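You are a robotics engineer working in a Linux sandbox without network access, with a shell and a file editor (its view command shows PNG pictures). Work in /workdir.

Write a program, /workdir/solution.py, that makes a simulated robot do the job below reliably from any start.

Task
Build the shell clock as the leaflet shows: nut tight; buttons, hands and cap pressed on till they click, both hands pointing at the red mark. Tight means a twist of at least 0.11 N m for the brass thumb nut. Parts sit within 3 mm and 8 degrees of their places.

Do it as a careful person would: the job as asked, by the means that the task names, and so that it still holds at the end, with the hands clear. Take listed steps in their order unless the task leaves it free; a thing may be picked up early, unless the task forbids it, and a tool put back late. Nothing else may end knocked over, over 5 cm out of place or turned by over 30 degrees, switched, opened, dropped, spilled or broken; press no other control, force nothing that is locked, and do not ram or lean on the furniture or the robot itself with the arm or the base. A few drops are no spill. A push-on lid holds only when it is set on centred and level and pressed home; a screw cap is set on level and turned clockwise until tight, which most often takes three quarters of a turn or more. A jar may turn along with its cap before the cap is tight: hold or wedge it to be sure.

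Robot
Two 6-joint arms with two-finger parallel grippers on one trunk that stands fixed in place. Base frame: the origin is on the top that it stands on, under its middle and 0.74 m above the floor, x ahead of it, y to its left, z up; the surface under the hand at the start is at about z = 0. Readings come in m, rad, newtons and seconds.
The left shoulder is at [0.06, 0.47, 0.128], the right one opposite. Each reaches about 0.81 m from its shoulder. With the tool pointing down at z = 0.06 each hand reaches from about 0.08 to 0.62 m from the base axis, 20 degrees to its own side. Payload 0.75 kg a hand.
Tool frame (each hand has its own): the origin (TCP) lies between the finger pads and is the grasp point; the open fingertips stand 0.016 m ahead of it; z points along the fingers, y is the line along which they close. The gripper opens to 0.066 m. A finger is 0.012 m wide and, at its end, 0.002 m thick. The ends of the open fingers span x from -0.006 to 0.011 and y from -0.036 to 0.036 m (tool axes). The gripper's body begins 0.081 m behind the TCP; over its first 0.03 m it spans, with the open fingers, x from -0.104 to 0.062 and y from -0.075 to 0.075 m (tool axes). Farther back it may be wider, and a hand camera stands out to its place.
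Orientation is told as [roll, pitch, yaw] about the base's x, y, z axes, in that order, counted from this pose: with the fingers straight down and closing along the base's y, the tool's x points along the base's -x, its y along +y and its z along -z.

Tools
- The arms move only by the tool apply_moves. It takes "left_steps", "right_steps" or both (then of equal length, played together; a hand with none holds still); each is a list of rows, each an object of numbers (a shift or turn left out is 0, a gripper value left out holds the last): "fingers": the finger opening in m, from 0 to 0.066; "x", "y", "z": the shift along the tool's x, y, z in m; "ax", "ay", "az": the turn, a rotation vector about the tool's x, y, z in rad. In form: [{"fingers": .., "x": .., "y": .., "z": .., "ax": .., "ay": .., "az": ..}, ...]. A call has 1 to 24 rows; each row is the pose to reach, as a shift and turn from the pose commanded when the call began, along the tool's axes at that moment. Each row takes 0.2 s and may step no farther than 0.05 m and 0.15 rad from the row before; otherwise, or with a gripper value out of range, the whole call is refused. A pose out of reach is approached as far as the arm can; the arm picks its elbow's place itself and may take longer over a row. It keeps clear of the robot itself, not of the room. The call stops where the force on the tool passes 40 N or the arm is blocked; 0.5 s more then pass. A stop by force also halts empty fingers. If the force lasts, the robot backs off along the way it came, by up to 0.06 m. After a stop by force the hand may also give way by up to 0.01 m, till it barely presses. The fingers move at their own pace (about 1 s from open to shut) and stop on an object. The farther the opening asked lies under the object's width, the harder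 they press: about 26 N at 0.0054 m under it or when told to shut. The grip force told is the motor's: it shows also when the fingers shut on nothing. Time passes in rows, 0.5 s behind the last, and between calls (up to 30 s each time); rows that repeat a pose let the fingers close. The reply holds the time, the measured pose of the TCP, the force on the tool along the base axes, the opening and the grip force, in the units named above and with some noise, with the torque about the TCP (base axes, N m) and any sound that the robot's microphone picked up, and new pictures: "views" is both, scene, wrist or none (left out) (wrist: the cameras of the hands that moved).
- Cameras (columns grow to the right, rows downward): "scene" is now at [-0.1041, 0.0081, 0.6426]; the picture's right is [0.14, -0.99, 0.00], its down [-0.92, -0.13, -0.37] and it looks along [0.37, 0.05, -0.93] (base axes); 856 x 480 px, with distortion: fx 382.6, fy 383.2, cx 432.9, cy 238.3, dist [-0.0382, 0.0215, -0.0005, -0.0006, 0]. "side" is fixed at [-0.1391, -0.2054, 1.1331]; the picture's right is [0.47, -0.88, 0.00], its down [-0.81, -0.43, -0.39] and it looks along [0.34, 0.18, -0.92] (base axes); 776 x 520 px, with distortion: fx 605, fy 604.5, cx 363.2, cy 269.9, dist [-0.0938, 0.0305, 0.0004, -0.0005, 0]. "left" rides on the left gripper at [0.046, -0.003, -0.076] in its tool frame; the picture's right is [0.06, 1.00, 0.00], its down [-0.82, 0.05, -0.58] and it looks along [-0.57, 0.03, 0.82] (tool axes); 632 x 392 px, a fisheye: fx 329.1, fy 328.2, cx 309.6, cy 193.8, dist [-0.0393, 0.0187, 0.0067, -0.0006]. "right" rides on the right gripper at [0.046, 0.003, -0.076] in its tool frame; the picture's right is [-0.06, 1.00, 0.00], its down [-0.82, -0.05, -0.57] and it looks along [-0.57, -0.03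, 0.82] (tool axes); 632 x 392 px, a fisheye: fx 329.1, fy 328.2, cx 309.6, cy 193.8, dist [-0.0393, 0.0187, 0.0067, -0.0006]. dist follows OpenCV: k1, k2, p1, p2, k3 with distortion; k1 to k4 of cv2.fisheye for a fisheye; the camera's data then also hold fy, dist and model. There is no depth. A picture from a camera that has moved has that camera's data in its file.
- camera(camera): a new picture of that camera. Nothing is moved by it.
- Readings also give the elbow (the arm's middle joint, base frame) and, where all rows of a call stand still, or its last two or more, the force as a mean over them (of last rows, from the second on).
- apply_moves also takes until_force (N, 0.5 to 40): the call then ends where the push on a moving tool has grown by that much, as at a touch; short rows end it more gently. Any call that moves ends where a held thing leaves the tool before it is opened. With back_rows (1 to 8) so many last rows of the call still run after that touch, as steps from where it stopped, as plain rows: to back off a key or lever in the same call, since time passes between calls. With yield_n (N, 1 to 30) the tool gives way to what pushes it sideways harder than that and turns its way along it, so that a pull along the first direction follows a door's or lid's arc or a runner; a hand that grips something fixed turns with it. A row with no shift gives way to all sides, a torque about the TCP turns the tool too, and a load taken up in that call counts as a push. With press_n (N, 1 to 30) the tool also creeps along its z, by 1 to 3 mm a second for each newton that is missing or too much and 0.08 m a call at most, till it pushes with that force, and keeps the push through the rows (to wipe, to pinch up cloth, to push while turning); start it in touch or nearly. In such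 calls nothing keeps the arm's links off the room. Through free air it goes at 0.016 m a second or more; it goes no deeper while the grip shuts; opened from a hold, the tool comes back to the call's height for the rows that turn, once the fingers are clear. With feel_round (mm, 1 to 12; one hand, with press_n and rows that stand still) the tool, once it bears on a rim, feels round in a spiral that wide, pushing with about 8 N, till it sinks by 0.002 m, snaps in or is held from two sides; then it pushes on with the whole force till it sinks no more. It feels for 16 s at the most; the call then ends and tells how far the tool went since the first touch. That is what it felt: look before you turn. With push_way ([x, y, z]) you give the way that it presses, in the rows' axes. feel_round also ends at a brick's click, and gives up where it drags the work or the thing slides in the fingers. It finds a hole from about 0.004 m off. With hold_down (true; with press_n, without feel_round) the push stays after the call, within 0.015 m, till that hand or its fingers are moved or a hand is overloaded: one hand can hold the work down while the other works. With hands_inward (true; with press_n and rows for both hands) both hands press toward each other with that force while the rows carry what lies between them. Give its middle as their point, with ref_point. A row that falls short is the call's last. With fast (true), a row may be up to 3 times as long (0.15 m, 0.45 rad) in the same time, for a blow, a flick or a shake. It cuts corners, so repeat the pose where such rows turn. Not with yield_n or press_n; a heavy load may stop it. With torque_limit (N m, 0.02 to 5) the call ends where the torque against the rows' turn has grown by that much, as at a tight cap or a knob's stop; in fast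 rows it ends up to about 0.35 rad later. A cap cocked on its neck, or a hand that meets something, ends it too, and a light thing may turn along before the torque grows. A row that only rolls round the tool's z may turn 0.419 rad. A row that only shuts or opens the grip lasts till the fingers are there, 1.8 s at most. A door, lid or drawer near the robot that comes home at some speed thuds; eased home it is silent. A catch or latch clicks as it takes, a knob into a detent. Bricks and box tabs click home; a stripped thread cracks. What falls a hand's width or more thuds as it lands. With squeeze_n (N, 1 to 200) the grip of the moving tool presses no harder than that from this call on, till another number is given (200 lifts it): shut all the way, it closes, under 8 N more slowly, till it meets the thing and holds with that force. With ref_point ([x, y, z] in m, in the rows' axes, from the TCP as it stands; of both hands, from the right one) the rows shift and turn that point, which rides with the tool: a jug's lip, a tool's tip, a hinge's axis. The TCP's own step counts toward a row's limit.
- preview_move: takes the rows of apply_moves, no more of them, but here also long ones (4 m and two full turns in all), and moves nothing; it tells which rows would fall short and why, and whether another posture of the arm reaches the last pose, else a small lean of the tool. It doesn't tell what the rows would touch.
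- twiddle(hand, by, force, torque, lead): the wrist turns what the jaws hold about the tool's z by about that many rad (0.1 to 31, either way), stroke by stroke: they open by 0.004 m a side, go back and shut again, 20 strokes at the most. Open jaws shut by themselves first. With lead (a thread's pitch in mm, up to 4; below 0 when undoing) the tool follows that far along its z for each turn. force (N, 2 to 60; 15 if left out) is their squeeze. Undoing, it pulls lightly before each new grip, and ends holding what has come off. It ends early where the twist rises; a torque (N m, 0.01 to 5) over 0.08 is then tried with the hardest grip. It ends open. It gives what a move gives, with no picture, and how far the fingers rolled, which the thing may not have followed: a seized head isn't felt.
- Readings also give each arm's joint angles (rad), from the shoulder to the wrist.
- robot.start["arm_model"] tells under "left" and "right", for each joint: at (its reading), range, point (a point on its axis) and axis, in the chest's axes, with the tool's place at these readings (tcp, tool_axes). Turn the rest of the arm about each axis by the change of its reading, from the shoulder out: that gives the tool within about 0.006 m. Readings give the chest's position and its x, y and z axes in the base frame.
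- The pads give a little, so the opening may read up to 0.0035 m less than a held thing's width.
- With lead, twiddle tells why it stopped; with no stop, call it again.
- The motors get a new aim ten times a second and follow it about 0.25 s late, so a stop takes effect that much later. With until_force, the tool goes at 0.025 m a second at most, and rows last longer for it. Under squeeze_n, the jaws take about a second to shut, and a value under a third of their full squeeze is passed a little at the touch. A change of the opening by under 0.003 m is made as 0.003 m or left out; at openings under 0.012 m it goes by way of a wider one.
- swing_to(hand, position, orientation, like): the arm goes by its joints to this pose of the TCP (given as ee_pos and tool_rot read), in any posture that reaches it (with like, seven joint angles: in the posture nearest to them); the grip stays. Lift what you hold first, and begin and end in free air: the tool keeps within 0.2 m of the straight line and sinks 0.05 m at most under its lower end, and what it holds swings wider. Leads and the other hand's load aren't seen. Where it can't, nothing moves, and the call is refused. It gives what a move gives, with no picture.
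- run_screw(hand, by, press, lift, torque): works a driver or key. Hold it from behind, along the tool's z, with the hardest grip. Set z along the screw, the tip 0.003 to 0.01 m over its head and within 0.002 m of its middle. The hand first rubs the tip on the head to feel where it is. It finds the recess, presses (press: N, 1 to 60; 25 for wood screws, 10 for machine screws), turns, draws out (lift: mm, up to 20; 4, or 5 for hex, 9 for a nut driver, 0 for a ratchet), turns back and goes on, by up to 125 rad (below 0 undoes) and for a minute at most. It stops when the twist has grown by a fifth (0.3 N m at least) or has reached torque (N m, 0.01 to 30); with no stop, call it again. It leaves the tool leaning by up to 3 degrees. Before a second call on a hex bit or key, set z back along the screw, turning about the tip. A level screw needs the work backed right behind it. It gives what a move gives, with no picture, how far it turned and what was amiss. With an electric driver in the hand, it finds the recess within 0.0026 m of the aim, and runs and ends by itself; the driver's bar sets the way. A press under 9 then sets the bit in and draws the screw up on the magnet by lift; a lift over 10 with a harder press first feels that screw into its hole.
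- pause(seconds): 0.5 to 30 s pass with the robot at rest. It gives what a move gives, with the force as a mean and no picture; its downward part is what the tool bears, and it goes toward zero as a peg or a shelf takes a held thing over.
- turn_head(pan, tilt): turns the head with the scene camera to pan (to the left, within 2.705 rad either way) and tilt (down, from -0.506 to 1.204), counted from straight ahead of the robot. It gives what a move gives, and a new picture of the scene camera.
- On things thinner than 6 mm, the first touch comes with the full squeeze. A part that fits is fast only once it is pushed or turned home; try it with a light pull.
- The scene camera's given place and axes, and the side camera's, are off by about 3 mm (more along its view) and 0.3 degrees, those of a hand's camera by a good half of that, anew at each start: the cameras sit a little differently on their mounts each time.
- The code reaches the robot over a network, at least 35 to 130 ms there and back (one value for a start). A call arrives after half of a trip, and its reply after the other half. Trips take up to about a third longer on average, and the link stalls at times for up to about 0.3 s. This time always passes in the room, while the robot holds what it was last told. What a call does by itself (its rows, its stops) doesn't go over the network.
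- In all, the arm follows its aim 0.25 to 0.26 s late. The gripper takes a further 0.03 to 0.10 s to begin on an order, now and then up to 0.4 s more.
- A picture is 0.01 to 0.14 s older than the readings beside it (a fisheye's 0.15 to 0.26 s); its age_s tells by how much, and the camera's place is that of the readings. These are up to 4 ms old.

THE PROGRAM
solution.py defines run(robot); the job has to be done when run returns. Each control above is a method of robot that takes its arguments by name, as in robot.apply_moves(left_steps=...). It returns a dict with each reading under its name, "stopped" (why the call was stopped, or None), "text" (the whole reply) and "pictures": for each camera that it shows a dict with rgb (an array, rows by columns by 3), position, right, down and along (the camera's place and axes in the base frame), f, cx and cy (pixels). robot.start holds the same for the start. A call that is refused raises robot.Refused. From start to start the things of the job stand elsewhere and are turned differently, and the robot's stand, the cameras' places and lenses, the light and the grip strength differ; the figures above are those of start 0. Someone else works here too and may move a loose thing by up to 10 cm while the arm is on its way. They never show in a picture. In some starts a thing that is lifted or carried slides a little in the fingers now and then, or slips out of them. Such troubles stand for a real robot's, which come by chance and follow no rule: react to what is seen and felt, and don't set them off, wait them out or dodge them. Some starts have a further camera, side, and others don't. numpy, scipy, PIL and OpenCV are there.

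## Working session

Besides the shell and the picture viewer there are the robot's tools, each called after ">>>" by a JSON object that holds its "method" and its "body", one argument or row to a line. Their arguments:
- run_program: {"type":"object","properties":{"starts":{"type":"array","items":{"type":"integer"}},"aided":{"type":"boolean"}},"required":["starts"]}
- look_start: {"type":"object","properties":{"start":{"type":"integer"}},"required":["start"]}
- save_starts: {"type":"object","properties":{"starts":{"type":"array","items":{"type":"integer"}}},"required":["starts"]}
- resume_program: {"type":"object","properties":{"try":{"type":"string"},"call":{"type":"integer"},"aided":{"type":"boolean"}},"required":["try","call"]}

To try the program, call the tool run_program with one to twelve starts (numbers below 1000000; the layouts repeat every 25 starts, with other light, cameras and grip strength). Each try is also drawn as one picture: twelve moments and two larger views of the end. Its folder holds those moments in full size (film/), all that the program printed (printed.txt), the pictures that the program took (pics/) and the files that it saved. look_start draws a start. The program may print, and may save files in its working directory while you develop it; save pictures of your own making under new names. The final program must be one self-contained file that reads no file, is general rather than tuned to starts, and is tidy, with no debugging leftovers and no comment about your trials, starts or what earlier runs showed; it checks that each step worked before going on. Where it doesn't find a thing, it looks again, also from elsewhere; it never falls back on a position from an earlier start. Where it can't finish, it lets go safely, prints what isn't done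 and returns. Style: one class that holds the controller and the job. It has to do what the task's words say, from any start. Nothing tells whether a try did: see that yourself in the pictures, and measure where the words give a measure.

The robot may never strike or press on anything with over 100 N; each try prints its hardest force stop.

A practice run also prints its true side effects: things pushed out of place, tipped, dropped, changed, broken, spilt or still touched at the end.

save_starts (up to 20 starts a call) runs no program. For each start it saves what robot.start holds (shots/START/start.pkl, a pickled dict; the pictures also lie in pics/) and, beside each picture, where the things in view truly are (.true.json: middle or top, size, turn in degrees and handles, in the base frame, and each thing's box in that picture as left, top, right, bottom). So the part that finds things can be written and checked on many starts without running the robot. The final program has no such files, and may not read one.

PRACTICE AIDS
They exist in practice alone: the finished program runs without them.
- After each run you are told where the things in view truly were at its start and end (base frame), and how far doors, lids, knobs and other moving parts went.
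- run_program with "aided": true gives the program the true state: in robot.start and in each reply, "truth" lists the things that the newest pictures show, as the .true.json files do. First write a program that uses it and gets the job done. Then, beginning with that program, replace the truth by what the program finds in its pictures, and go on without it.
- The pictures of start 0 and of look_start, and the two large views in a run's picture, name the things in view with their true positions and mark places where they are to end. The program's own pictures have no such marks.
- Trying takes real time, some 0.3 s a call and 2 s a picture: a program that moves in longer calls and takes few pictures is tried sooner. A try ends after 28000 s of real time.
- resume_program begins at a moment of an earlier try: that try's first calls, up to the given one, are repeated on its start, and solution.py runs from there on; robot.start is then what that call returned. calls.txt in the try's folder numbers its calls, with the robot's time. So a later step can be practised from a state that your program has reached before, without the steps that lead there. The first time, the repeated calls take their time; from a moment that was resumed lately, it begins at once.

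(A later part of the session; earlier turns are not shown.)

```bash
cd /workdir; cat src/d_top.py src/e_ctrl.py
```

```text
# ---------------------------------------------------------------- the table from above

MAP_STEP = 0.002
MAP_HEIGHT = MAT_TOP + 0.009


def top_view(view, height, face=None):
    """The picture redrawn as a map of the level plane at this height, raised where the face is."""
    x, y = np.meshgrid(np.arange(-0.08, 0.62, MAP_STEP), np.arange(-0.66, 0.66, MAP_STEP), indexing='ij')
    z = np.full(x.shape, height)
    if face is not None:
        z[np.hypot(x - face[0], y - face[1]) < FACE_RADIUS] += FACE_TOP - MAT_TOP
    pixels = project(view.lens, apply(inv(view.pose), np.dstack([x, y, z])))
    rgb, seen = sample(view.rgb, pixels), sample(view.clear, pixels) > 0.99
    return SimpleNamespace(x=x, y=y, z=z, rgb=np.float32(rgb), seen=seen,
                           edges=edge_maps(gradients(rgb), 12, 4) * seen)


def ring_scores(plan, radius):
    """For each place on the map, the share of a circle around it that lies on an edge."""
    total = 0
    for k in range(24):
        shift = -radius / MAP_STEP * np.array([np.cos(k * np.pi / 12), np.sin(k * np.pi / 12)])
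        total = total + cv2.warpAffine(plan.edges[k % 12], np.c_[np.eye(2), shift], plan.x.shape[::-1])
    return total / 24


def distances(plan, place):
    return np.hypot(plan.x - place[0], plan.y - place[1])


def find_face(view):
    """The face's x, y and the heading of its red mark, which lies opposite the painted sea."""
    plan = top_view(view, FACE_TOP)
    scores = ring_scores(plan, FACE_RADIUS)
    best = scores.argmax()
    if scores.flat[best] < 0.7:
        return None
    x, y = plan.x.flat[best], plan.y.flat[best]
    away = distances(plan, (x, y))
    blue = (plan.rgb[..., 2] - plan.rgb[..., 0]) / (plan.rgb[..., 2] + 1)
    inside = (away < PEG_CIRCLE - 0.02) & (away > 0.03) & plan.seen
    sea = np.clip(blue - np.percentile(blue[inside], 40) - 0.06, 0, 0.15) * inside
    if sea.sum() < 5:
        return None
    return np.array([x, y, np.arctan2(np.sum(sea * (y - plan.y)), np.sum(sea * (x - plan.x)))])


def find_mat(view, face):
    """The mat's lowest and highest x and y: the grey-blue patch that the face stands on."""
    plan = top_view(view, MAT_TOP)
    away = distances(plan, face)
    rgb = cv2.GaussianBlur(plan.rgb, (0, 0), 0.7) + 1
    around = (away > FACE_RADIUS + 0.01) & (away < FACE_RADIUS + 0.05) & (rgb[..., 2] > 0.85 * rgb[..., 0])
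    if not around.any():
        return None
    ratio = np.log(rgb / np.median(rgb[around], 0))
    alike = (np.ptp(ratio, axis=2) < 0.13) & (ratio.mean(2) < 0.3) & (ratio.mean(2) > -0.6)
    patches = ndimage.label(ndimage.binary_opening(alike, np.ones((5, 5))))[0]
    shares = np.bincount(patches[around], minlength=2)[1:] / around.sum()
    mat = np.isin(patches, 1 + np.flatnonzero(shares > 0.1)) | (away < FACE_RADIUS)
    rows = plan.x[mat.sum(1) > 0.45 * mat.sum(1).max(), 0]
    columns = plan.y[0, mat.sum(0) > 0.25 * mat.sum(0).max()]
    border = 0.006
    return np.array([[rows[0] - border, columns[0] - border], [rows[-1] + border, columns[-1] + border]])


def colours_at(view, points):
    """The colours of points in the base frame, and which of them are seen."""
    pixels = project(view.lens, apply(inv(view.pose), points))
    return np.float32(sample(view.rgb, pixels)), sample(view.clear, pixels) > 0.99


def find_leaflet(view, mat):
    """The y of the middle of the leaflet: the palest stretch behind the mat."""
    ys = np.arange(-0.7, 0.7, 0.005)
    rows = np.array([[(mat[1, 0] + LEAFLET_GAP + LEAFLET_LEAN * z, y, z) for y in ys] for z in np.linspace(0.01, 0.08, 8)])
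    colours, _ = colours_at(view, rows)
    paleness = ndimage.uniform_filter1d(colours.min(2).mean(0), int(LEAFLET_WIDTH / 0.005))
    return ys[np.argmax(paleness * (np.abs(ys - mat[:, 1].mean()) < 0.2))]


def colour_misses(colours, kind, grey):
    """How far each colour is from a kind's, under whatever likely light suits it best."""
    gains = np.geomspace(0.5 if kind == 'nut' else 0.7, 1.5, 12)
    lit = lab_of(gains[None, :, None] * grey * KINDS[kind].colour)
    return norm(lab_of(colours.reshape(-1, 1, 3)) - lit, axis=2).min(1).reshape(colours.shape[:-1])


def look_of(view, kind, pose, grey):
    """How far the part at this pose is from its kind's colour, and the way that its blade points."""
    part = KINDS[kind]
    if part.blade:
        rays = np.array([circle_edge(0, 0, 0.002, radius, 120)[:, :3]
                         for radius in part.blade * np.linspace(0.35, 0.75, 8)])
        colours, seen = colours_at(view, apply(pose, rays))
        misses = np.where(seen, np.minimum(colour_misses(colours, kind, grey), 50), 35).mean(0)
        misses = ndimage.gaussian_filter1d(misses, 1.5, mode='wrap')
        return 0.7 * misses.min(), misses.argmin() * 2 * np.pi / 120
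    radii = np.linspace(part.hole + 0.002 if part.hole else 0, (0.75 if part.hole else 0.5) * part.radius, 4)
    colours, seen = colours_at(view, apply(pose, np.vstack([circle_edge(0, 0, 0.8 * part.height, radius, 12)[:, :3]
                                                           for radius in radii])))
    if not seen.any():
        return np.inf, 0.0
    return float(colour_misses(colours[seen].mean(0), kind, grey)), 0.0


def find_parts(view, plan, free, wanted, grey, mistakes):
    """Match the wanted parts to the round things on the map's free places, by their size, hole and colour.

    Mistakes are kinds and places that a closer look ruled out. Round things that match no
    part are listed too, with no kind.
    """
    rings = {radius: ring_scores(plan, radius) for radius in {part.radius for part in KINDS.values()}}
    light = plan.rgb.mean(2)
    holes = np.clip(5 * (1 - ndimage.minimum_filter(light, 3) / (cv2.blur(light, (9, 9)) + 1)), 0, 1)
    things, others = [], []
    for smallest, largest in ((0.02, 0.03), (0.01, 0.02), (0, 0.01)):
        kinds = [kind for kind in wanted if smallest < KINDS[kind].radius < largest]
        scores = np.max([ring for radius, ring in rings.items() if smallest < radius < largest], 0)
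        peaks = np.argwhere((scores == ndimage.maximum_filter(scores, 9)) & (scores > 0.52) & free)
        spots = [SimpleNamespace(place=np.array([plan.x[i, j], plan.y[i, j]]), cell=(i, j)) for i, j in peaks]
        costs = np.full((len(kinds), len(spots) + len(kinds)), 4.0)
        headings = np.zeros(costs.shape)
        for row, kind in enumerate(kinds):
            part = KINDS[kind]
            for column, spot in enumerate(spots):
                pose = level(*spot.place, plan.z[spot.cell] - 0.6 * part.height)
                miss, headings[row, column] = look_of(view, kind, pose, grey)
                costs[row, column] = (miss / 10 + 4 * (1 - rings[part.radius][spot.cell])
                                      + (not part.blade) * abs(holes[spot.cell] - (part.hole > 0))
                                      + sum(other == kind and norm(place - spot.place) < 0.012
                                            for other, place in mistakes))
        for row, column in zip(*linear_sum_assignment(costs)):
            if column < len(spots):
                radius = KINDS[kinds[row]].radius
                things.append(SimpleNamespace(kind=kinds[row], place=spots[column].place, radius=radius,
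                                              heading=headings[row, column], doubt=costs[row, column]))
                free &= distances(plan, spots[column].place) > radius + 0.004
        others += [(spot, 0.8 * largest) for spot in spots if scores[spot.cell] > 0.75]
    return things + [SimpleNamespace(kind=None, place=spot.place, radius=radius, heading=0.0, doubt=np.inf)
                     for spot, radius in others if free[spot.cell]]


# ---------------------------------------------------------------- room for the gripper

def gripper_points(opening):
    """Points on the outside of the fingers, the gripper's body and its camera, in the tool's frame."""
    sections = ((16, -1.3, 8.7, 2.5), (11, -2, 10, 4), (6, -3, 11, 5.6), (0, -4, 12, 7.5), (-8, -6, 14, 10),
                (-20, -8, 17, 14), (-36, -11, 21, 19), (-37, -15, 25, 45))
    fingers = [(x, side * (500 * opening + y), z) for z, back, front, thickness in sections
               for x in (back, front) for y in (0, thickness) for side in (-1, 1)]
    body = [(x, y, -73) for x in (-104, -60, -20, 20, 62) for y in (-75, -37, 0, 37, 75)]
    return np.array(fingers + body + [(62, 0, -62)]) / 1000


def cylinders_of(kind, pose):
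    """Upright cylinders (x, y, radius, top) that cover a part."""
    part = KINDS[kind or 'cockle']
    top = apply(pose, (0, 0, part.height))[2] + part.radius * np.sin(slant_of(pose))
    blade = [(*apply(pose, (along, 0, 0.004)), 0.005) for along in np.arange(0.01, part.blade, 0.008)]
    return [(*apply(pose, (0, 0, part.wall / 2))[:2], part.radius, top)] + [(x, y, r, z) for x, y, z, r in blade]


def wide_for(kind):
    return min(2 * (KINDS[kind].radius + FINGER_ROOM), FULL_OPENING)


def likeliest_hole(misses):
    """Where to try next, from the place that was seen, after touches at these offsets found no hole."""
    steps = np.arange(-14, 15) * 0.00025
    places = np.dstack(np.meshgrid(steps, steps))
    chance = (1 + (norm(places, axis=2) / 0.001) ** 2) ** -2
    for miss in misses:
        chance *= 1 - 0.85 * np.exp(-(norm(places - miss, axis=2) / 0.0006) ** 2)
    return places.reshape(-1, 2)[ndimage.gaussian_filter(chance, 2, mode='constant').argmax()]


def cheapest(options):
    return min((option for option in options if option is not None), key=lambda option: option.cost, default=None)


def beyond(box, points):
    """How far points lie outside a box of lowest and highest x and y; negative inside it."""
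    return np.maximum(box[0] - points[..., :2], points[..., :2] - box[1]).max(-1)


class ClockBuilder:
    """Drives the robot through the leaflet's steps."""

    def __init__(self, robot):
        self.robot = robot
        self.readings = dict(robot.start)
        self.arms = [self.describe_arm('left', 0), self.describe_arm('right', 6)]
        # The filter's state: six joint offsets for each arm, then the face's x, y and heading.
        self.state = np.zeros(15)
        self.spread = block_diag(*map(offset_spread, self.arms), np.eye(3))
        self.head_shift = np.zeros(3)
        self.mat = None
        self.leaflet = None
        self.home = None
        self.face_sighted = False
        self.things = []
        self.mistakes = []
        self.failures = []
        self.placed = []
        self.sounds = ''
        self.shifts = 0

    def describe_arm(self, name, first_offset):
        model, chest = self.readings['arm_model'][name], np.array(self.readings['chest position'])
        points, axes = np.array(model['point'])[JOINTS] + chest, np.array(model['axis'])[JOINTS]
        tool = frame_of_axes(model['tcp'] + chest, model['tool_axes'])
        return SimpleNamespace(
            name=name, points=points, axes=axes / norm(axes, axis=1, keepdims=True), tool=tool,
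            angles=np.array(model['at'])[JOINTS], limits=np.array(model['range'])[JOINTS].T,
            shoulder=points[1], hand_length=norm(tool[:3, 3] - points[4]),
            length=norm(points[2] - points[1]) + norm(points[4] - points[2]),
            offsets=slice(first_offset, first_offset + 6), aim=None, lag=np.zeros(6), seen_from=None,
            mount=inv(self.read_pose(name)) @ camera_frame(self.readings['pictures'][name]),
            frictions=[], calibrated=False, studied=False, held=None, parked=False, anchored=False)

    # ------------------------------------------------------------ readings

    def call(self, control, **arguments):
        reply = getattr(self.robot, control)(**arguments)
        self.readings.update(reply)
        self.sounds += ''.join(line for line in reply['text'].splitlines() if line.startswith('heard'))
        return reply

    def read_pose(self, name):
        return tool_frame(self.readings[name + '_ee_pos'], self.readings[name + '_tool_rot'])

    def read_angles(self, arm):
        rough = np.array(self.readings[arm.name + '_joint angles'])[JOINTS]
        exact = inverse(arm, self.read_pose(arm.name), rough)
        return rough if exact is None else exact

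    def true_angles(self, arm):
        return self.read_angles(arm) + self.state[arm.offsets]

    def tool(self, arm):
        """Where the tool truly is, as far as the filter knows."""
        return forward(arm, self.true_angles(arm))[0]

    def opening(self, arm):
        return self.readings[arm.name + '_opening']

    def face(self):
        return level(*self.state[12:14], FACE_TOP, self.state[14])

    # ------------------------------------------------------------ motion

    def aim_for(self, arm, angles, force=0.0):
        """The joint command that brings the arm to these true angles, pushing down with a force."""
        lift = forward(arm, angles)[1][2]
        return angles - self.state[arm.offsets] + arm.lag + lift * (SAG - force / STIFFNESS)

    def move(self, arm, aims, fingers=None, **options):
        """Run through joint commands, a row or more for each; False if the robot stopped on the way."""
        arm.parked = False
        path = [(arm.aim, forward(arm, arm.aim)[0])]
        for aim in aims:
            start, count = path[-1], 1
            while True:
                leg = [(step, forward(arm, step)[0]) for step in np.linspace(start[0], aim, count + 1)]
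                steps = np.array([twist(inv(a[1]) @ b[1]) for a, b in zip(leg, leg[1:])])
                excess = max(norm(steps[:, :3], axis=1).max() / 0.045, norm(steps[:, 3:], axis=1).max() / 0.14)
                if excess <= 1:
                    break
                count = max(count + 1, int(count * excess))
            path += leg[1:]
        for first in range(0, len(path) - 1, 20):
            rows = [dict(zip(('x', 'y', 'z', 'ax', 'ay', 'az'), map(float, twist(inv(path[first][1]) @ pose))))
                    for _, pose in path[first + 1:first + 21]]
            if fingers is not None:
                rows[0]['fingers'] = float(np.clip(fingers, 0, FULL_OPENING))
            reply = self.call('apply_moves', **{arm.name + '_steps': rows}, **options)
            if 'out of reach' in reply['text']:
                self.anchor(arm)
                return False
            if reply['stopped'] or 'press_n' in options:
                arm.aim, arm.anchored = self.read_angles(arm), False
                return not reply['stopped']
            arm.aim = path[first + len(rows)][0]
        return True

    def anchor(self, arm):
        """Command the pose that the arm has, so that the command is known again."""
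        for _ in range(3):
            position, orientation, angles = (list(self.readings[arm.name + reading])
                                             for reading in ('_ee_pos', '_tool_rot', '_joint angles'))
            arm.aim = self.read_angles(arm)
            try:
                self.call('swing_to', hand=arm.name, position=position, orientation=orientation, like=angles)
            except self.robot.Refused:
                self.call('apply_moves', **{arm.name + '_steps': [{'z': -0.02}, {'z': -0.04}]})
            else:
                arm.anchored = True
                return

    def solve(self, arm, pose, slack=0.003):
        """The true joint angles for a pose, or None if it is out of reach."""
        angles = inverse(arm, pose)
        if angles is None:
            return None
        read = angles - self.state[arm.offsets]
        stretch = arm.length * np.cos(max(read[2] - 0.03 - ELBOW_OFFSET, 0) / 2)
        within = np.all(read > arm.limits[0] + 0.06) and np.all(read < arm.limits[1] - 0.06)
        return angles if within and stretch < arm.length - slack else None

    def overhead(self, arm, angles):
        """A posture at cruising height over this one, drawn in as far as reach and the leaflet demand."""
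        pose = forward(arm, angles)[0]
        pose = raised(pose, max(0, CRUISE - pose[2, 3]))
        inward = np.r_[arm.shoulder[:2] - pose[:2, 3], 0]
        for distance in np.arange(0, 0.2, 0.01):
            drawn = frame(inward / norm(inward) * distance) @ pose
            if self.stretch(arm, drawn) < arm.length - 0.006 and self.leaflet_gap(drawn, self.opening(arm)) > 0.01:
                found = inverse(arm, drawn, angles)
                if found is not None:
                    return found
        return angles

    def travel(self, arm, pose, fingers=None):
        """Go up, across at cruising height and down to a pose."""
        start, goal = self.true_angles(arm), self.solve(arm, pose)
        if goal is None:
            return False
        way = [goal]
        if norm(twist(inv(self.tool(arm)) @ pose) * (1, 1, 1, 0.1, 0.1, 0.1)) > 0.03:
            first, last = self.overhead(arm, start), self.overhead(arm, goal)
            count = 2 + int(np.abs(last - first)[:3].max() / 0.35)
            way = [self.overhead(arm, angles) for angles in np.linspace(first, last, count)] + way
        return self.move(arm, [self.aim_for(arm, angles) for angles in way + [goal]], fingers)

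    def park(self, arm):
        if not arm.parked:
            self.travel(arm, frame(np.array(PARK) * (1, np.sign(arm.shoulder[1]), 1)) @ DOWN)
            if not arm.anchored:
                self.anchor(arm)
            arm.parked = True

    def line(self, arm, pose, heights, force=0.0):
        """Joint commands for a pose raised by each of the heights."""
        angles, aims = self.true_angles(arm), []
        for height in heights:
            found = inverse(arm, raised(pose, height), angles)
            angles = angles if found is None else found
            aims.append(self.aim_for(arm, angles, force))
        return aims

    def rise(self, arm, height):
        return self.move(arm, self.line(arm, self.tool(arm), height * np.array([0.15, 0.5, 1, 1, 1])))

    def descend(self, arm, pose, run_up=RUN_UP):
        """Come straight down to a pose.

        A fading shake at the top frees the joints from their friction, so that each descent
        ends like the last one and its miss can be learnt.
        """
        if inverse(arm, pose, self.true_angles(arm)) is None:
            return False
        descent = self.line(arm, pose, run_up * np.array([1, 0.75, 0.5, 0.3, 0.15, 0.05, 0, 0]))
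        shake = [descent[0] + SHAKE * size * (-1) ** i for i, size in enumerate(np.linspace(2, 0.7, 6))]
        return self.move(arm, descent[:1] + shake + descent)

    def learn_lag(self, arm, pose, share):
        """Take a share of the tool's miss of a pose into the next commands."""
        angles = self.true_angles(arm)
        goal = inverse(arm, pose, angles)
        if goal is not None:
            arm.lag = np.clip(arm.lag + share * (goal - angles), -0.03, 0.03)

    def miss_of(self, arm, pose):
        return apply(self.tool(arm), PAD) - apply(pose, PAD)

    def align(self, arm, pose, tolerance, tries=5):
        """Come down to a pose in free air, again and again till the fingertips' miss is small.

        False if the pose is out of reach or something is in the way.
        """
        for attempt in range(tries):
            if not self.descend(arm, pose) or self.push_of(arm) > TOUCH + 3:
                return False
            miss = self.miss_of(arm, pose)
            if norm(miss[:2]) < tolerance * (1 + attempt / 5) and abs(miss[2]) < 0.001 + 2 * tolerance:
                break
            self.learn_lag(arm, pose, 1 / (1.2 + attempt / 2))
        return True

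    def push_of(self, arm):
        return self.readings[arm.name + '_contact_force'][2]

    def sink(self, arm, pose, floor, force=TOUCH):
        """Lower the tool in small steps till it is only so high over a pose; False if it bears on something first."""
        height = (forward(arm, arm.aim)[0] - forward(arm, self.line(arm, pose, [0])[0])[0])[2, 3]
        while self.miss_of(arm, pose)[2] > floor:
            if self.push_of(arm) > force or height < floor - 0.012:
                return False
            stride = np.clip((self.miss_of(arm, pose)[2] - floor) / 2, 0.0015, 0.003)
            height -= stride
            if not self.move(arm, self.line(arm, pose, [height + stride / 2, height])):
                return False
        return True

    def grip(self, arm, opening, **options):
        return self.move(arm, [arm.aim], opening, **options)

    # ------------------------------------------------------------ seeing

    def view_of(self, arm):
        """A new picture of a hand's camera."""
        picture = self.call('camera', camera=arm.name)['pictures'][arm.name]
        if not arm.calibrated:
            self.calibrate_mount(arm, picture)
        return make_view(picture, self.tool(arm) @ arm.mount, finger_mask(picture, arm.mount, self.opening(arm)))

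    def calibrate_mount(self, arm, picture):
        """Find from the fingers' outline where the camera sits on the hand."""
        view = make_view(picture, None, np.ones(picture['rgb'].shape[:2], np.float32))
        outline = finger_outline(self.opening(arm))
        found = fit(view, lambda eye: outline, inv(arm.mount), spread_of([0.002] * 3, [0.0005] * 3))
        if found.score > 0.75:
            arm.mount, arm.calibrated = inv(found.pose), True

    def grey_in(self, view):
        """The mat's colour in a view, or None if too little of it shows."""
        x, y = np.meshgrid(*[np.arange(low + 0.02, high - 0.02, 0.01) for low, high in self.mat.T])
        bare = np.hypot(x - self.state[12], y - self.state[13]) > FACE_RADIUS + 0.03
        colours, seen = colours_at(view, np.c_[x[bare], y[bare], np.full(bare.sum(), MAT_TOP)])
        return np.median(colours[seen], 0) if seen.sum() > 30 else None

    def reset_face(self, face):
        self.state[12:] = face
        self.spread[12:, :] = self.spread[:, 12:] = 0
        self.spread[12:, 12:] = spread_of(0.005, 0.005, 0.05)

    def disturb_face(self, shift):
        self.spread[12:, 12:] += spread_of(shift, shift, 8 * shift)

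    def survey(self):
        """Look at the whole table from the head, with both arms out of the way."""
        for arm in self.arms:
            self.park(arm)
        picture = self.call('camera', camera='scene')['pictures']['scene']
        view = make_view(picture, frame(self.head_shift) @ camera_frame(picture),
                         np.ones(picture['rgb'].shape[:2], np.float32))
        face = find_face(view)
        if face is None:
            return False
        if self.mat is None:
            self.mat = find_mat(view, face)
            if self.mat is None:
                return False
            self.leaflet, self.home = find_leaflet(view, self.mat), face[:2]
        error = self.state[12:14] - face[:2]
        if norm(error) > 0.018 or abs(wrap(face[2] - self.state[14])) > 0.2:
            self.reset_face(face)
        elif self.face_sighted:
            for position in (self.head_shift[:2], view.pose[:2, 3], self.mat, self.home):
                position += 0.7 * error
        self.face_sighted = False
        self.things = self.parts_in(view, self.grey_in(view))
        return True

    def parts_in(self, view, grey):
        """The loose parts in a head picture: before the leaflet, off the robot, on the face or beside it."""
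        eye, foot, face = view.pose[:3, 3], self.mat[1, 0] + LEAFLET_GAP, self.state[12:14]
        plan = top_view(view, MAP_HEIGHT, face)
        crossing = eye[1] + (plan.y - eye[1]) * (foot - eye[0]) / np.maximum(plan.x - eye[0], 0.01)
        free = plan.seen & (plan.x > -0.03) & (distances(plan, (0, 0)) > 0.05)
        free &= (plan.x < self.mat[1, 0] - 0.003) | (np.abs(crossing - self.leaflet) > LEAFLET_WIDTH / 2)
        for arm in self.arms:
            free &= distances(plan, arm.shoulder) > 0.1
        image = eye[:2] + (face - eye[:2]) * (eye[2] - MAP_HEIGHT) / (eye[2] - FACE_TOP)
        free &= (distances(plan, face) < FACE_RADIUS - 0.008) | (
            (distances(plan, face) > FACE_RADIUS + 0.002) & (distances(plan, image) > FACE_RADIUS))
        for step in self.placed:
            free &= distances(plan, self.seat(step)[:2, 3]) > (0.018 if step[1] else 0.025)

        wanted = [step[0] for step in STEPS if step not in self.placed]
        things = find_parts(view, plan, free, wanted, grey, self.mistakes)
        for thing in things:
            part, floor = KINDS[thing.kind or 'cockle'], self.support(thing.place)
            if beyond(self.mat, thing.place) < part.radius + 0.006:
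                floor = max(floor, MAT_TOP)
            drawn, foot = MAP_HEIGHT + max(0, floor - MAT_TOP), floor + part.stand
            place = along_ray(eye, np.r_[thing.place, drawn], foot + 0.6 * part.height)
            thing.pose, thing.eye = level(*place[:2], foot, thing.heading), eye
            thing.lean, thing.on_face = None, floor == FACE_TOP
        return [thing for thing in things if thing.kind or not thing.on_face or thing.radius > 0.01]

    def expect(self, arm, target):
        """A target's pose in a hand camera's frame, and how a step in it follows from the filter's state."""
        read = self.read_angles(arm)

        def seen(state):
            return inv(forward(arm, read + state[arm.offsets])[0] @ arm.mount) @ target(state)

        if arm.seen_from is not None:
            drift = 0.0003 + 0.004 * min(norm((read - arm.seen_from) * (1, 1, 1, 1, 1, 0.3)), 1)
            self.spread[arm.offsets, arm.offsets] += drift ** 2 * np.eye(6)
        arm.seen_from = read
        expected = seen(self.state)
        slopes = np.array([twist(inv(expected) @ seen(self.state + 1e-5 * unit)) / 1e-5 for unit in np.eye(15)]).T
        return expected, slopes

    def sight_face(self, arm, view):
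        """Fit the face in a hand's picture and update the filter with it."""
        expected, slopes = self.expect(arm, lambda state: level(*state[12:14], FACE_TOP, state[14]))
        noise = spread_of([0.0002] * 3, [0.001] * 3)
        for shift in (0.0005, 0.008):
            self.disturb_face(shift)
            spread = slopes @ self.spread @ slopes.T + noise
            found = fit(view, partial(face_outline, self.placed), expected, spread)
            if found.score > 0.6:
                gain = self.spread @ slopes.T @ inv(spread)
                self.state += gain @ found.step
                self.spread -= gain @ (spread - found.spread) @ gain.T
                self.spread = (self.spread + self.spread.T) / 2
                view.pose, self.face_sighted = self.tool(arm) @ arm.mount, True
                return True
        return False
```

```bash
cd /workdir; cat src/f_plan.py
```

```text
    def sight_thing(self, view, thing, shift):
        """Fit a loose part in a hand's picture, within about so much of where it is thought to be.

        A leaning part is given a level pose about its middle, and the turn at which it leans.
        """
        part, place = KINDS[thing.kind], thing.pose[:2, 3]
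        at_edge = abs(beyond(self.mat, place)) < max(part.radius, part.blade) + 0.008
        crowded = any(norm(other.pose[:2, 3] - place) < other.radius + part.radius
                      for other in self.things if other is not thing)
        floors = {MAT_TOP: partial(beyond, self.mat), 0.0: lambda at: part.radius - beyond(self.mat, at)}
        if thing.on_face:
            floors = {FACE_TOP: lambda at: 0}
        else:
            floors = {floor + stand: off for floor, off in floors.items() for stand in (0, part.stand)
                      if at_edge or off(place) < 0}
        pose = fit_loose(view, thing, floors, at_edge or crowded or thing.on_face, shift)
        if pose is None or not self.looks_right(view, thing.kind, pose):
            return False
        heading, middle = heading_of((pose if part.blade else thing.pose)[:3, 0]), frame((0, 0, part.wall / 2))
        thing.lean = np.degrees(heading_of(pose[:3, 2]) - heading) if slant_of(pose) > LEAST_LEAN else None
        thing.pose, thing.eye = level(*(pose @ middle)[:3, 3], heading) @ inv(middle), view.pose[:3, 3]
        return True

    def looks_right(self, view, kind, pose):
        """Whether a button's shell has the colour of its kind rather than another's."""
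        grey = self.grey_in(view)
        if kind not in BUTTONS or grey is None:
            return True
        misses = {other: look_of(view, other, pose, grey)[0] for other in BUTTONS}
        return misses[kind] < min(misses.values()) + 5

    def sight_held(self, arm, view):
        """Fit the held part in its hand's picture, where it was gripped or has slipped to; False if it is gone."""
        if not self.holds(arm):
            return False
        held, fits = arm.held, []
        axes = np.kron(np.eye(2), held.gripped[:3, :3].T)
        turns = (0, -0.25, 0.25, -0.5, 0.5) if KINDS[held.kind].blade else (0,)
        for slip, turn in [(1, 0)] + [(4, turn) for turn in turns]:
            if fits and fits[0].score > 0.7:
                break
            spread = spread_of(0.0012 * slip, 0.001, 0.0012 * slip, 0.01, 0.015 * slip ** 2, 0.01)
            spread = axes @ spread @ axes.T + spread_of([0] * 5, 0.04 * slip)
            expected = inv(arm.mount) @ held.gripped @ level(0, 0, 0, turn)
            found = fit(view, partial(loose_outline, held.kind), expected, spread)
            found.merit, found.slip, found.prior = found.merit - 2 * slip, slip, (expected, spread)
            fits.append(found)
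        best = best_of(fits)
        exact = best.score > 0.4 and refine(view, partial(part_outline, held.kind), *best.prior, best.step, (3, 3))
        if not exact or exact.score < 0.4:
            return False
        held.pose = arm.mount @ exact.pose
        held.gripped = held.gripped if best.slip == 1 else held.pose
        return True

    def sight_both(self, arm):
        """Find the held part and the face in one picture."""
        view = self.view_of(arm)
        if not self.sight_held(arm, view):
            return False
        part, pose = KINDS[arm.held.kind], inv(arm.mount) @ arm.held.pose
        rims = [circle_edge(0, 0, z, part.radius, 24)[:, :3] for z in (0, part.wall)]
        view = without(view, apply(pose, np.vstack(rims + [[0, 0, part.height]])))
        if part.blade:
            view = without(view, apply(pose, [(x, y, 0) for x in (0, part.blade) for y in (-0.005, 0.005)]))
        return self.sight_face(arm, view)

    def look_at(self, arm, place, turn=0.0):
        """A hand camera's view of a place from well above."""
        way = place[:2] - arm.shoulder[:2]
        place = arm.shoulder[:2] + way * min(1, 0.5 / norm(way))
        pose = level(*place, 0.16, heading_of(way) + turn) @ DOWN
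        return self.view_of(arm) if self.travel(arm, pose, FULL_OPENING) else None

    def study_face(self, arm):
        """Learn an arm's joint offsets from two views of the face."""
        views = (self.look_at(arm, self.state[12:14], turn) for turn in (-0.5, 0.5))
        arm.studied = all(view is not None and self.sight_face(arm, view) for view in views)

    # ------------------------------------------------------------ planning

    def support(self, place):
        """The height of what a thing at this place rests on."""
        if norm(place[:2] - self.state[12:14]) < FACE_RADIUS:
            return FACE_TOP
        return MAT_TOP if beyond(self.mat, place) < 0 else 0.0

    def seat(self, step):
        """The pose in which a step's part is to end."""
        kind, hour = step
        return self.face() @ level(*(peg_place(hour) if hour else (0, 0)), KINDS[kind].seat)

    def posts(self):
        return [MAST] + [(*arm.shoulder[:2], 0.098, 0.25) for arm in self.arms]

    def obstacles(self, but=None):
        """The robot's own posts and everything that stands on the table or the face, as upright cylinders."""
        cylinders = self.posts() + [(*self.state[12:14], 0.003, FACE_TOP + SPINDLE_HEIGHT)]
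        for step in STEPS:
            if step in self.placed:
                cylinders += cylinders_of(step[0], self.seat(step))
            elif step[1]:
                cylinders.append((*self.seat(step)[:2, 3], PEG_RADIUS, FACE_TOP + PEG_HEIGHT))
        for thing in self.things:
            if thing is not but:
                cylinders += cylinders_of(thing.kind, thing.pose)
        return np.array(cylinders)

    def stretch(self, arm, pose):
        return norm(apply(pose, (0, 0, -arm.hand_length)) - arm.shoulder)

    def leaflet_gap(self, pose, opening):
        if self.leaflet is None:
            return np.inf
        x, y, z = apply(pose, gripper_points(opening)).T
        ahead = (self.mat[1, 0] + LEAFLET_GAP + LEAFLET_LEAN * z - x) / np.hypot(1, LEAFLET_LEAN)
        return np.max([ahead, np.abs(y - self.leaflet) - LEAFLET_WIDTH / 2, z - 0.29], 0).min()

    def clearance(self, pose, opening, cylinders):
        """How far the gripper stays from everything, where just over a floor counts as far."""
        points = apply(pose, gripper_points(opening))
        gaps = norm(points[:, None, :2] - cylinders[:, :2], axis=2) - cylinders[:, 2]
        gaps = [np.maximum(gaps, 3 * (points[:, None, 2] - cylinders[:, 3])).min()]
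        for aside, top in ((-np.inf, 0), (beyond(self.mat, points), MAT_TOP),
                           (norm(points[:, :2] - self.state[12:14], axis=1) - FACE_RADIUS, FACE_TOP)):
            gaps.append(np.maximum(aside, 0.012 + 3 * (points[:, 2] - top)).min())
        return min(*gaps, self.leaflet_gap(pose, opening) - 0.005)

    def stance(self, arm, pose, hold, turn, cylinders, opening, rise):
        """The tool's pose for a hold on a part that is turned so about its axis, with its cost, or None."""
        tool = pose @ frame(turn=(0, 0, np.radians(turn))) @ hold
        stretch = self.stretch(arm, raised(tool, rise))
        if stretch > arm.length - 0.014:
            return None
        knuckles = apply(tool, [(0, -0.03, -0.026), (0, 0.03, -0.026)]) - arm.shoulder
        gap = min(self.clearance(tool, opening, cylinders), norm(knuckles[:, :2], axis=1).min() - BASE_ROOM)
        angles = self.solve(arm, tool) if gap > -0.003 else None
        if angles is None or abs(angles[5]) > 2.9:
            return None
        cost = (300 * max(0, 0.008 - gap) + 0.1 * abs(angles[5]) + abs(angles[3])
                + 20 * max(0, stretch - arm.length + 0.03)
                + 2 * sum(norm(failed[:3, 3] - tool[:3, 3]) < 0.015 and norm(failed[:3, :3] - tool[:3, :3]) < 0.6
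                          for failed in self.failures))
        return SimpleNamespace(cost=cost, arm=arm, tool=tool, turn=turn)

    def carry(self, arm, thing, start, goal, rise, tilts, passing=False):
        """The cheapest way for an arm to bring a thing from one pose to another, or None.

        A clock hand is gripped along its blade, unless it is only passed on to a free spot;
        a leaning part is gripped along the line that it leans about.
        """
        part, cylinders, best = KINDS[thing.kind], self.obstacles(but=thing), None
        lean = thing.lean if passing else None
        turns = NARROW_TURNS + lean if lean is not None else NARROW_TURNS if part.blade and not passing else ALL_TURNS
        lowest = part.tips if start[2, 3] > self.support(start[:2, 3]) + 0.004 else max(part.tips, 0.0005)

        def stance(pose, tilt, turn, height):
            across = part.blade and lean is None and abs(np.sin(np.radians(turn))) > 0.55
            hold = grasp(thing.kind, tilt, lowest + (0.0015 if across else 0))
            return self.stance(arm, pose, hold, turn, cylinders, wide_for(thing.kind), height)

        for tilt in tilts:
            if best is not None and best.cost < 3 * abs(tilt):
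                continue
            takes = [stance(start, tilt, turn, LOOK) for turn in turns]
            if not any(takes):
                continue
            if part.blade:
                pairs = [(take, stance(goal, tilt, take.turn, rise)) for take in takes if take]
            else:
                pairs = [(cheapest(takes), cheapest(stance(goal, tilt, turn, rise) for turn in ALL_TURNS))]
            for take, put in pairs:
                if put:
                    askew = abs(np.sin(np.radians(take.turn - (lean or 0)))) if part.blade or lean is not None else 0
                    best = cheapest([best, SimpleNamespace(
                        cost=take.cost + put.cost + 3 * abs(tilt) + askew, arm=arm, thing=thing,
                        tool=take.tool, hold=inv(start) @ take.tool, spot=None)])
        return best

    def free_spots(self, thing):
        """Level poses at which a thing could be left for the other hand, the likeliest first."""
        part, cylinders = KINDS[thing.kind], self.obstacles(but=thing)
        cylinders = np.vstack([cylinders, (*self.state[12:14], FACE_RADIUS + 0.005, FACE_TOP), (0, 0, 0.09, 0)])
        spots = []
        for x, y, heading in product(np.arange(0.04, self.mat[1, 0] - 0.04, 0.02), np.arange(-0.3, 0.31, 0.02),
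                                     np.arange(8) * np.pi / 4 if part.blade else [0]):
            pose = level(x, y, self.support(np.array([x, y])), heading)
            body = np.array(cylinders_of(thing.kind, pose))
            gaps = norm(body[:, None, :2] - cylinders[:, :2], axis=2) - body[:, None, 2] - cylinders[:, 2]
            edge = beyond(self.mat, body) * np.sign(beyond(self.mat, body[0])) - body[:, 2]
            if gaps.min() > 0.015 and edge.min() > 0.012:
                spots.append(pose)
        return sorted(spots, key=lambda pose: max(norm(pose[:2, 3] - arm.shoulder[:2]) for arm in self.arms) - 5 * pose[2, 3])

    def plan(self, step, things, arms):
        """Which of the things to take next, with which of the arms and how; spot tells where it is left on the way."""
        goal, entry, routes = self.seat(step), self.entry(step) + 0.01, []

        def found(cost):
            return any(route and route.cost < cost for route in routes)

        for tilts, first_tilts in ((EASY_TILTS, EASY_TILTS), (ALL_TILTS, PASSING_TILTS)):
            tilts = [0] if step[0] == 'nut' else tilts
            routes += [self.carry(arm, thing, thing.pose, goal, entry, tilts)
                       for arm in arms for thing in things if thing.lean is None]
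            for thing in things if not found(2.5) else []:
                lasts = [(spot, cheapest(self.carry(arm, thing, spot, goal, entry, tilts) for arm in self.arms))
                         for spot in self.free_spots(thing)[:36:4]]
                for spot, last in sorted((pair for pair in lasts if pair[1]), key=lambda pair: pair[1].cost)[:4]:
                    first = cheapest(self.carry(arm, thing, thing.pose, spot, 0.02, first_tilts, True) for arm in arms)
                    if first:
                        first.spot, first.cost = spot, first.cost + last.cost + 2
                        routes.append(first)
            if found(4):
                break
        return min(filter(None, routes), key=lambda route: route.cost + route.thing.doubt, default=None)
```

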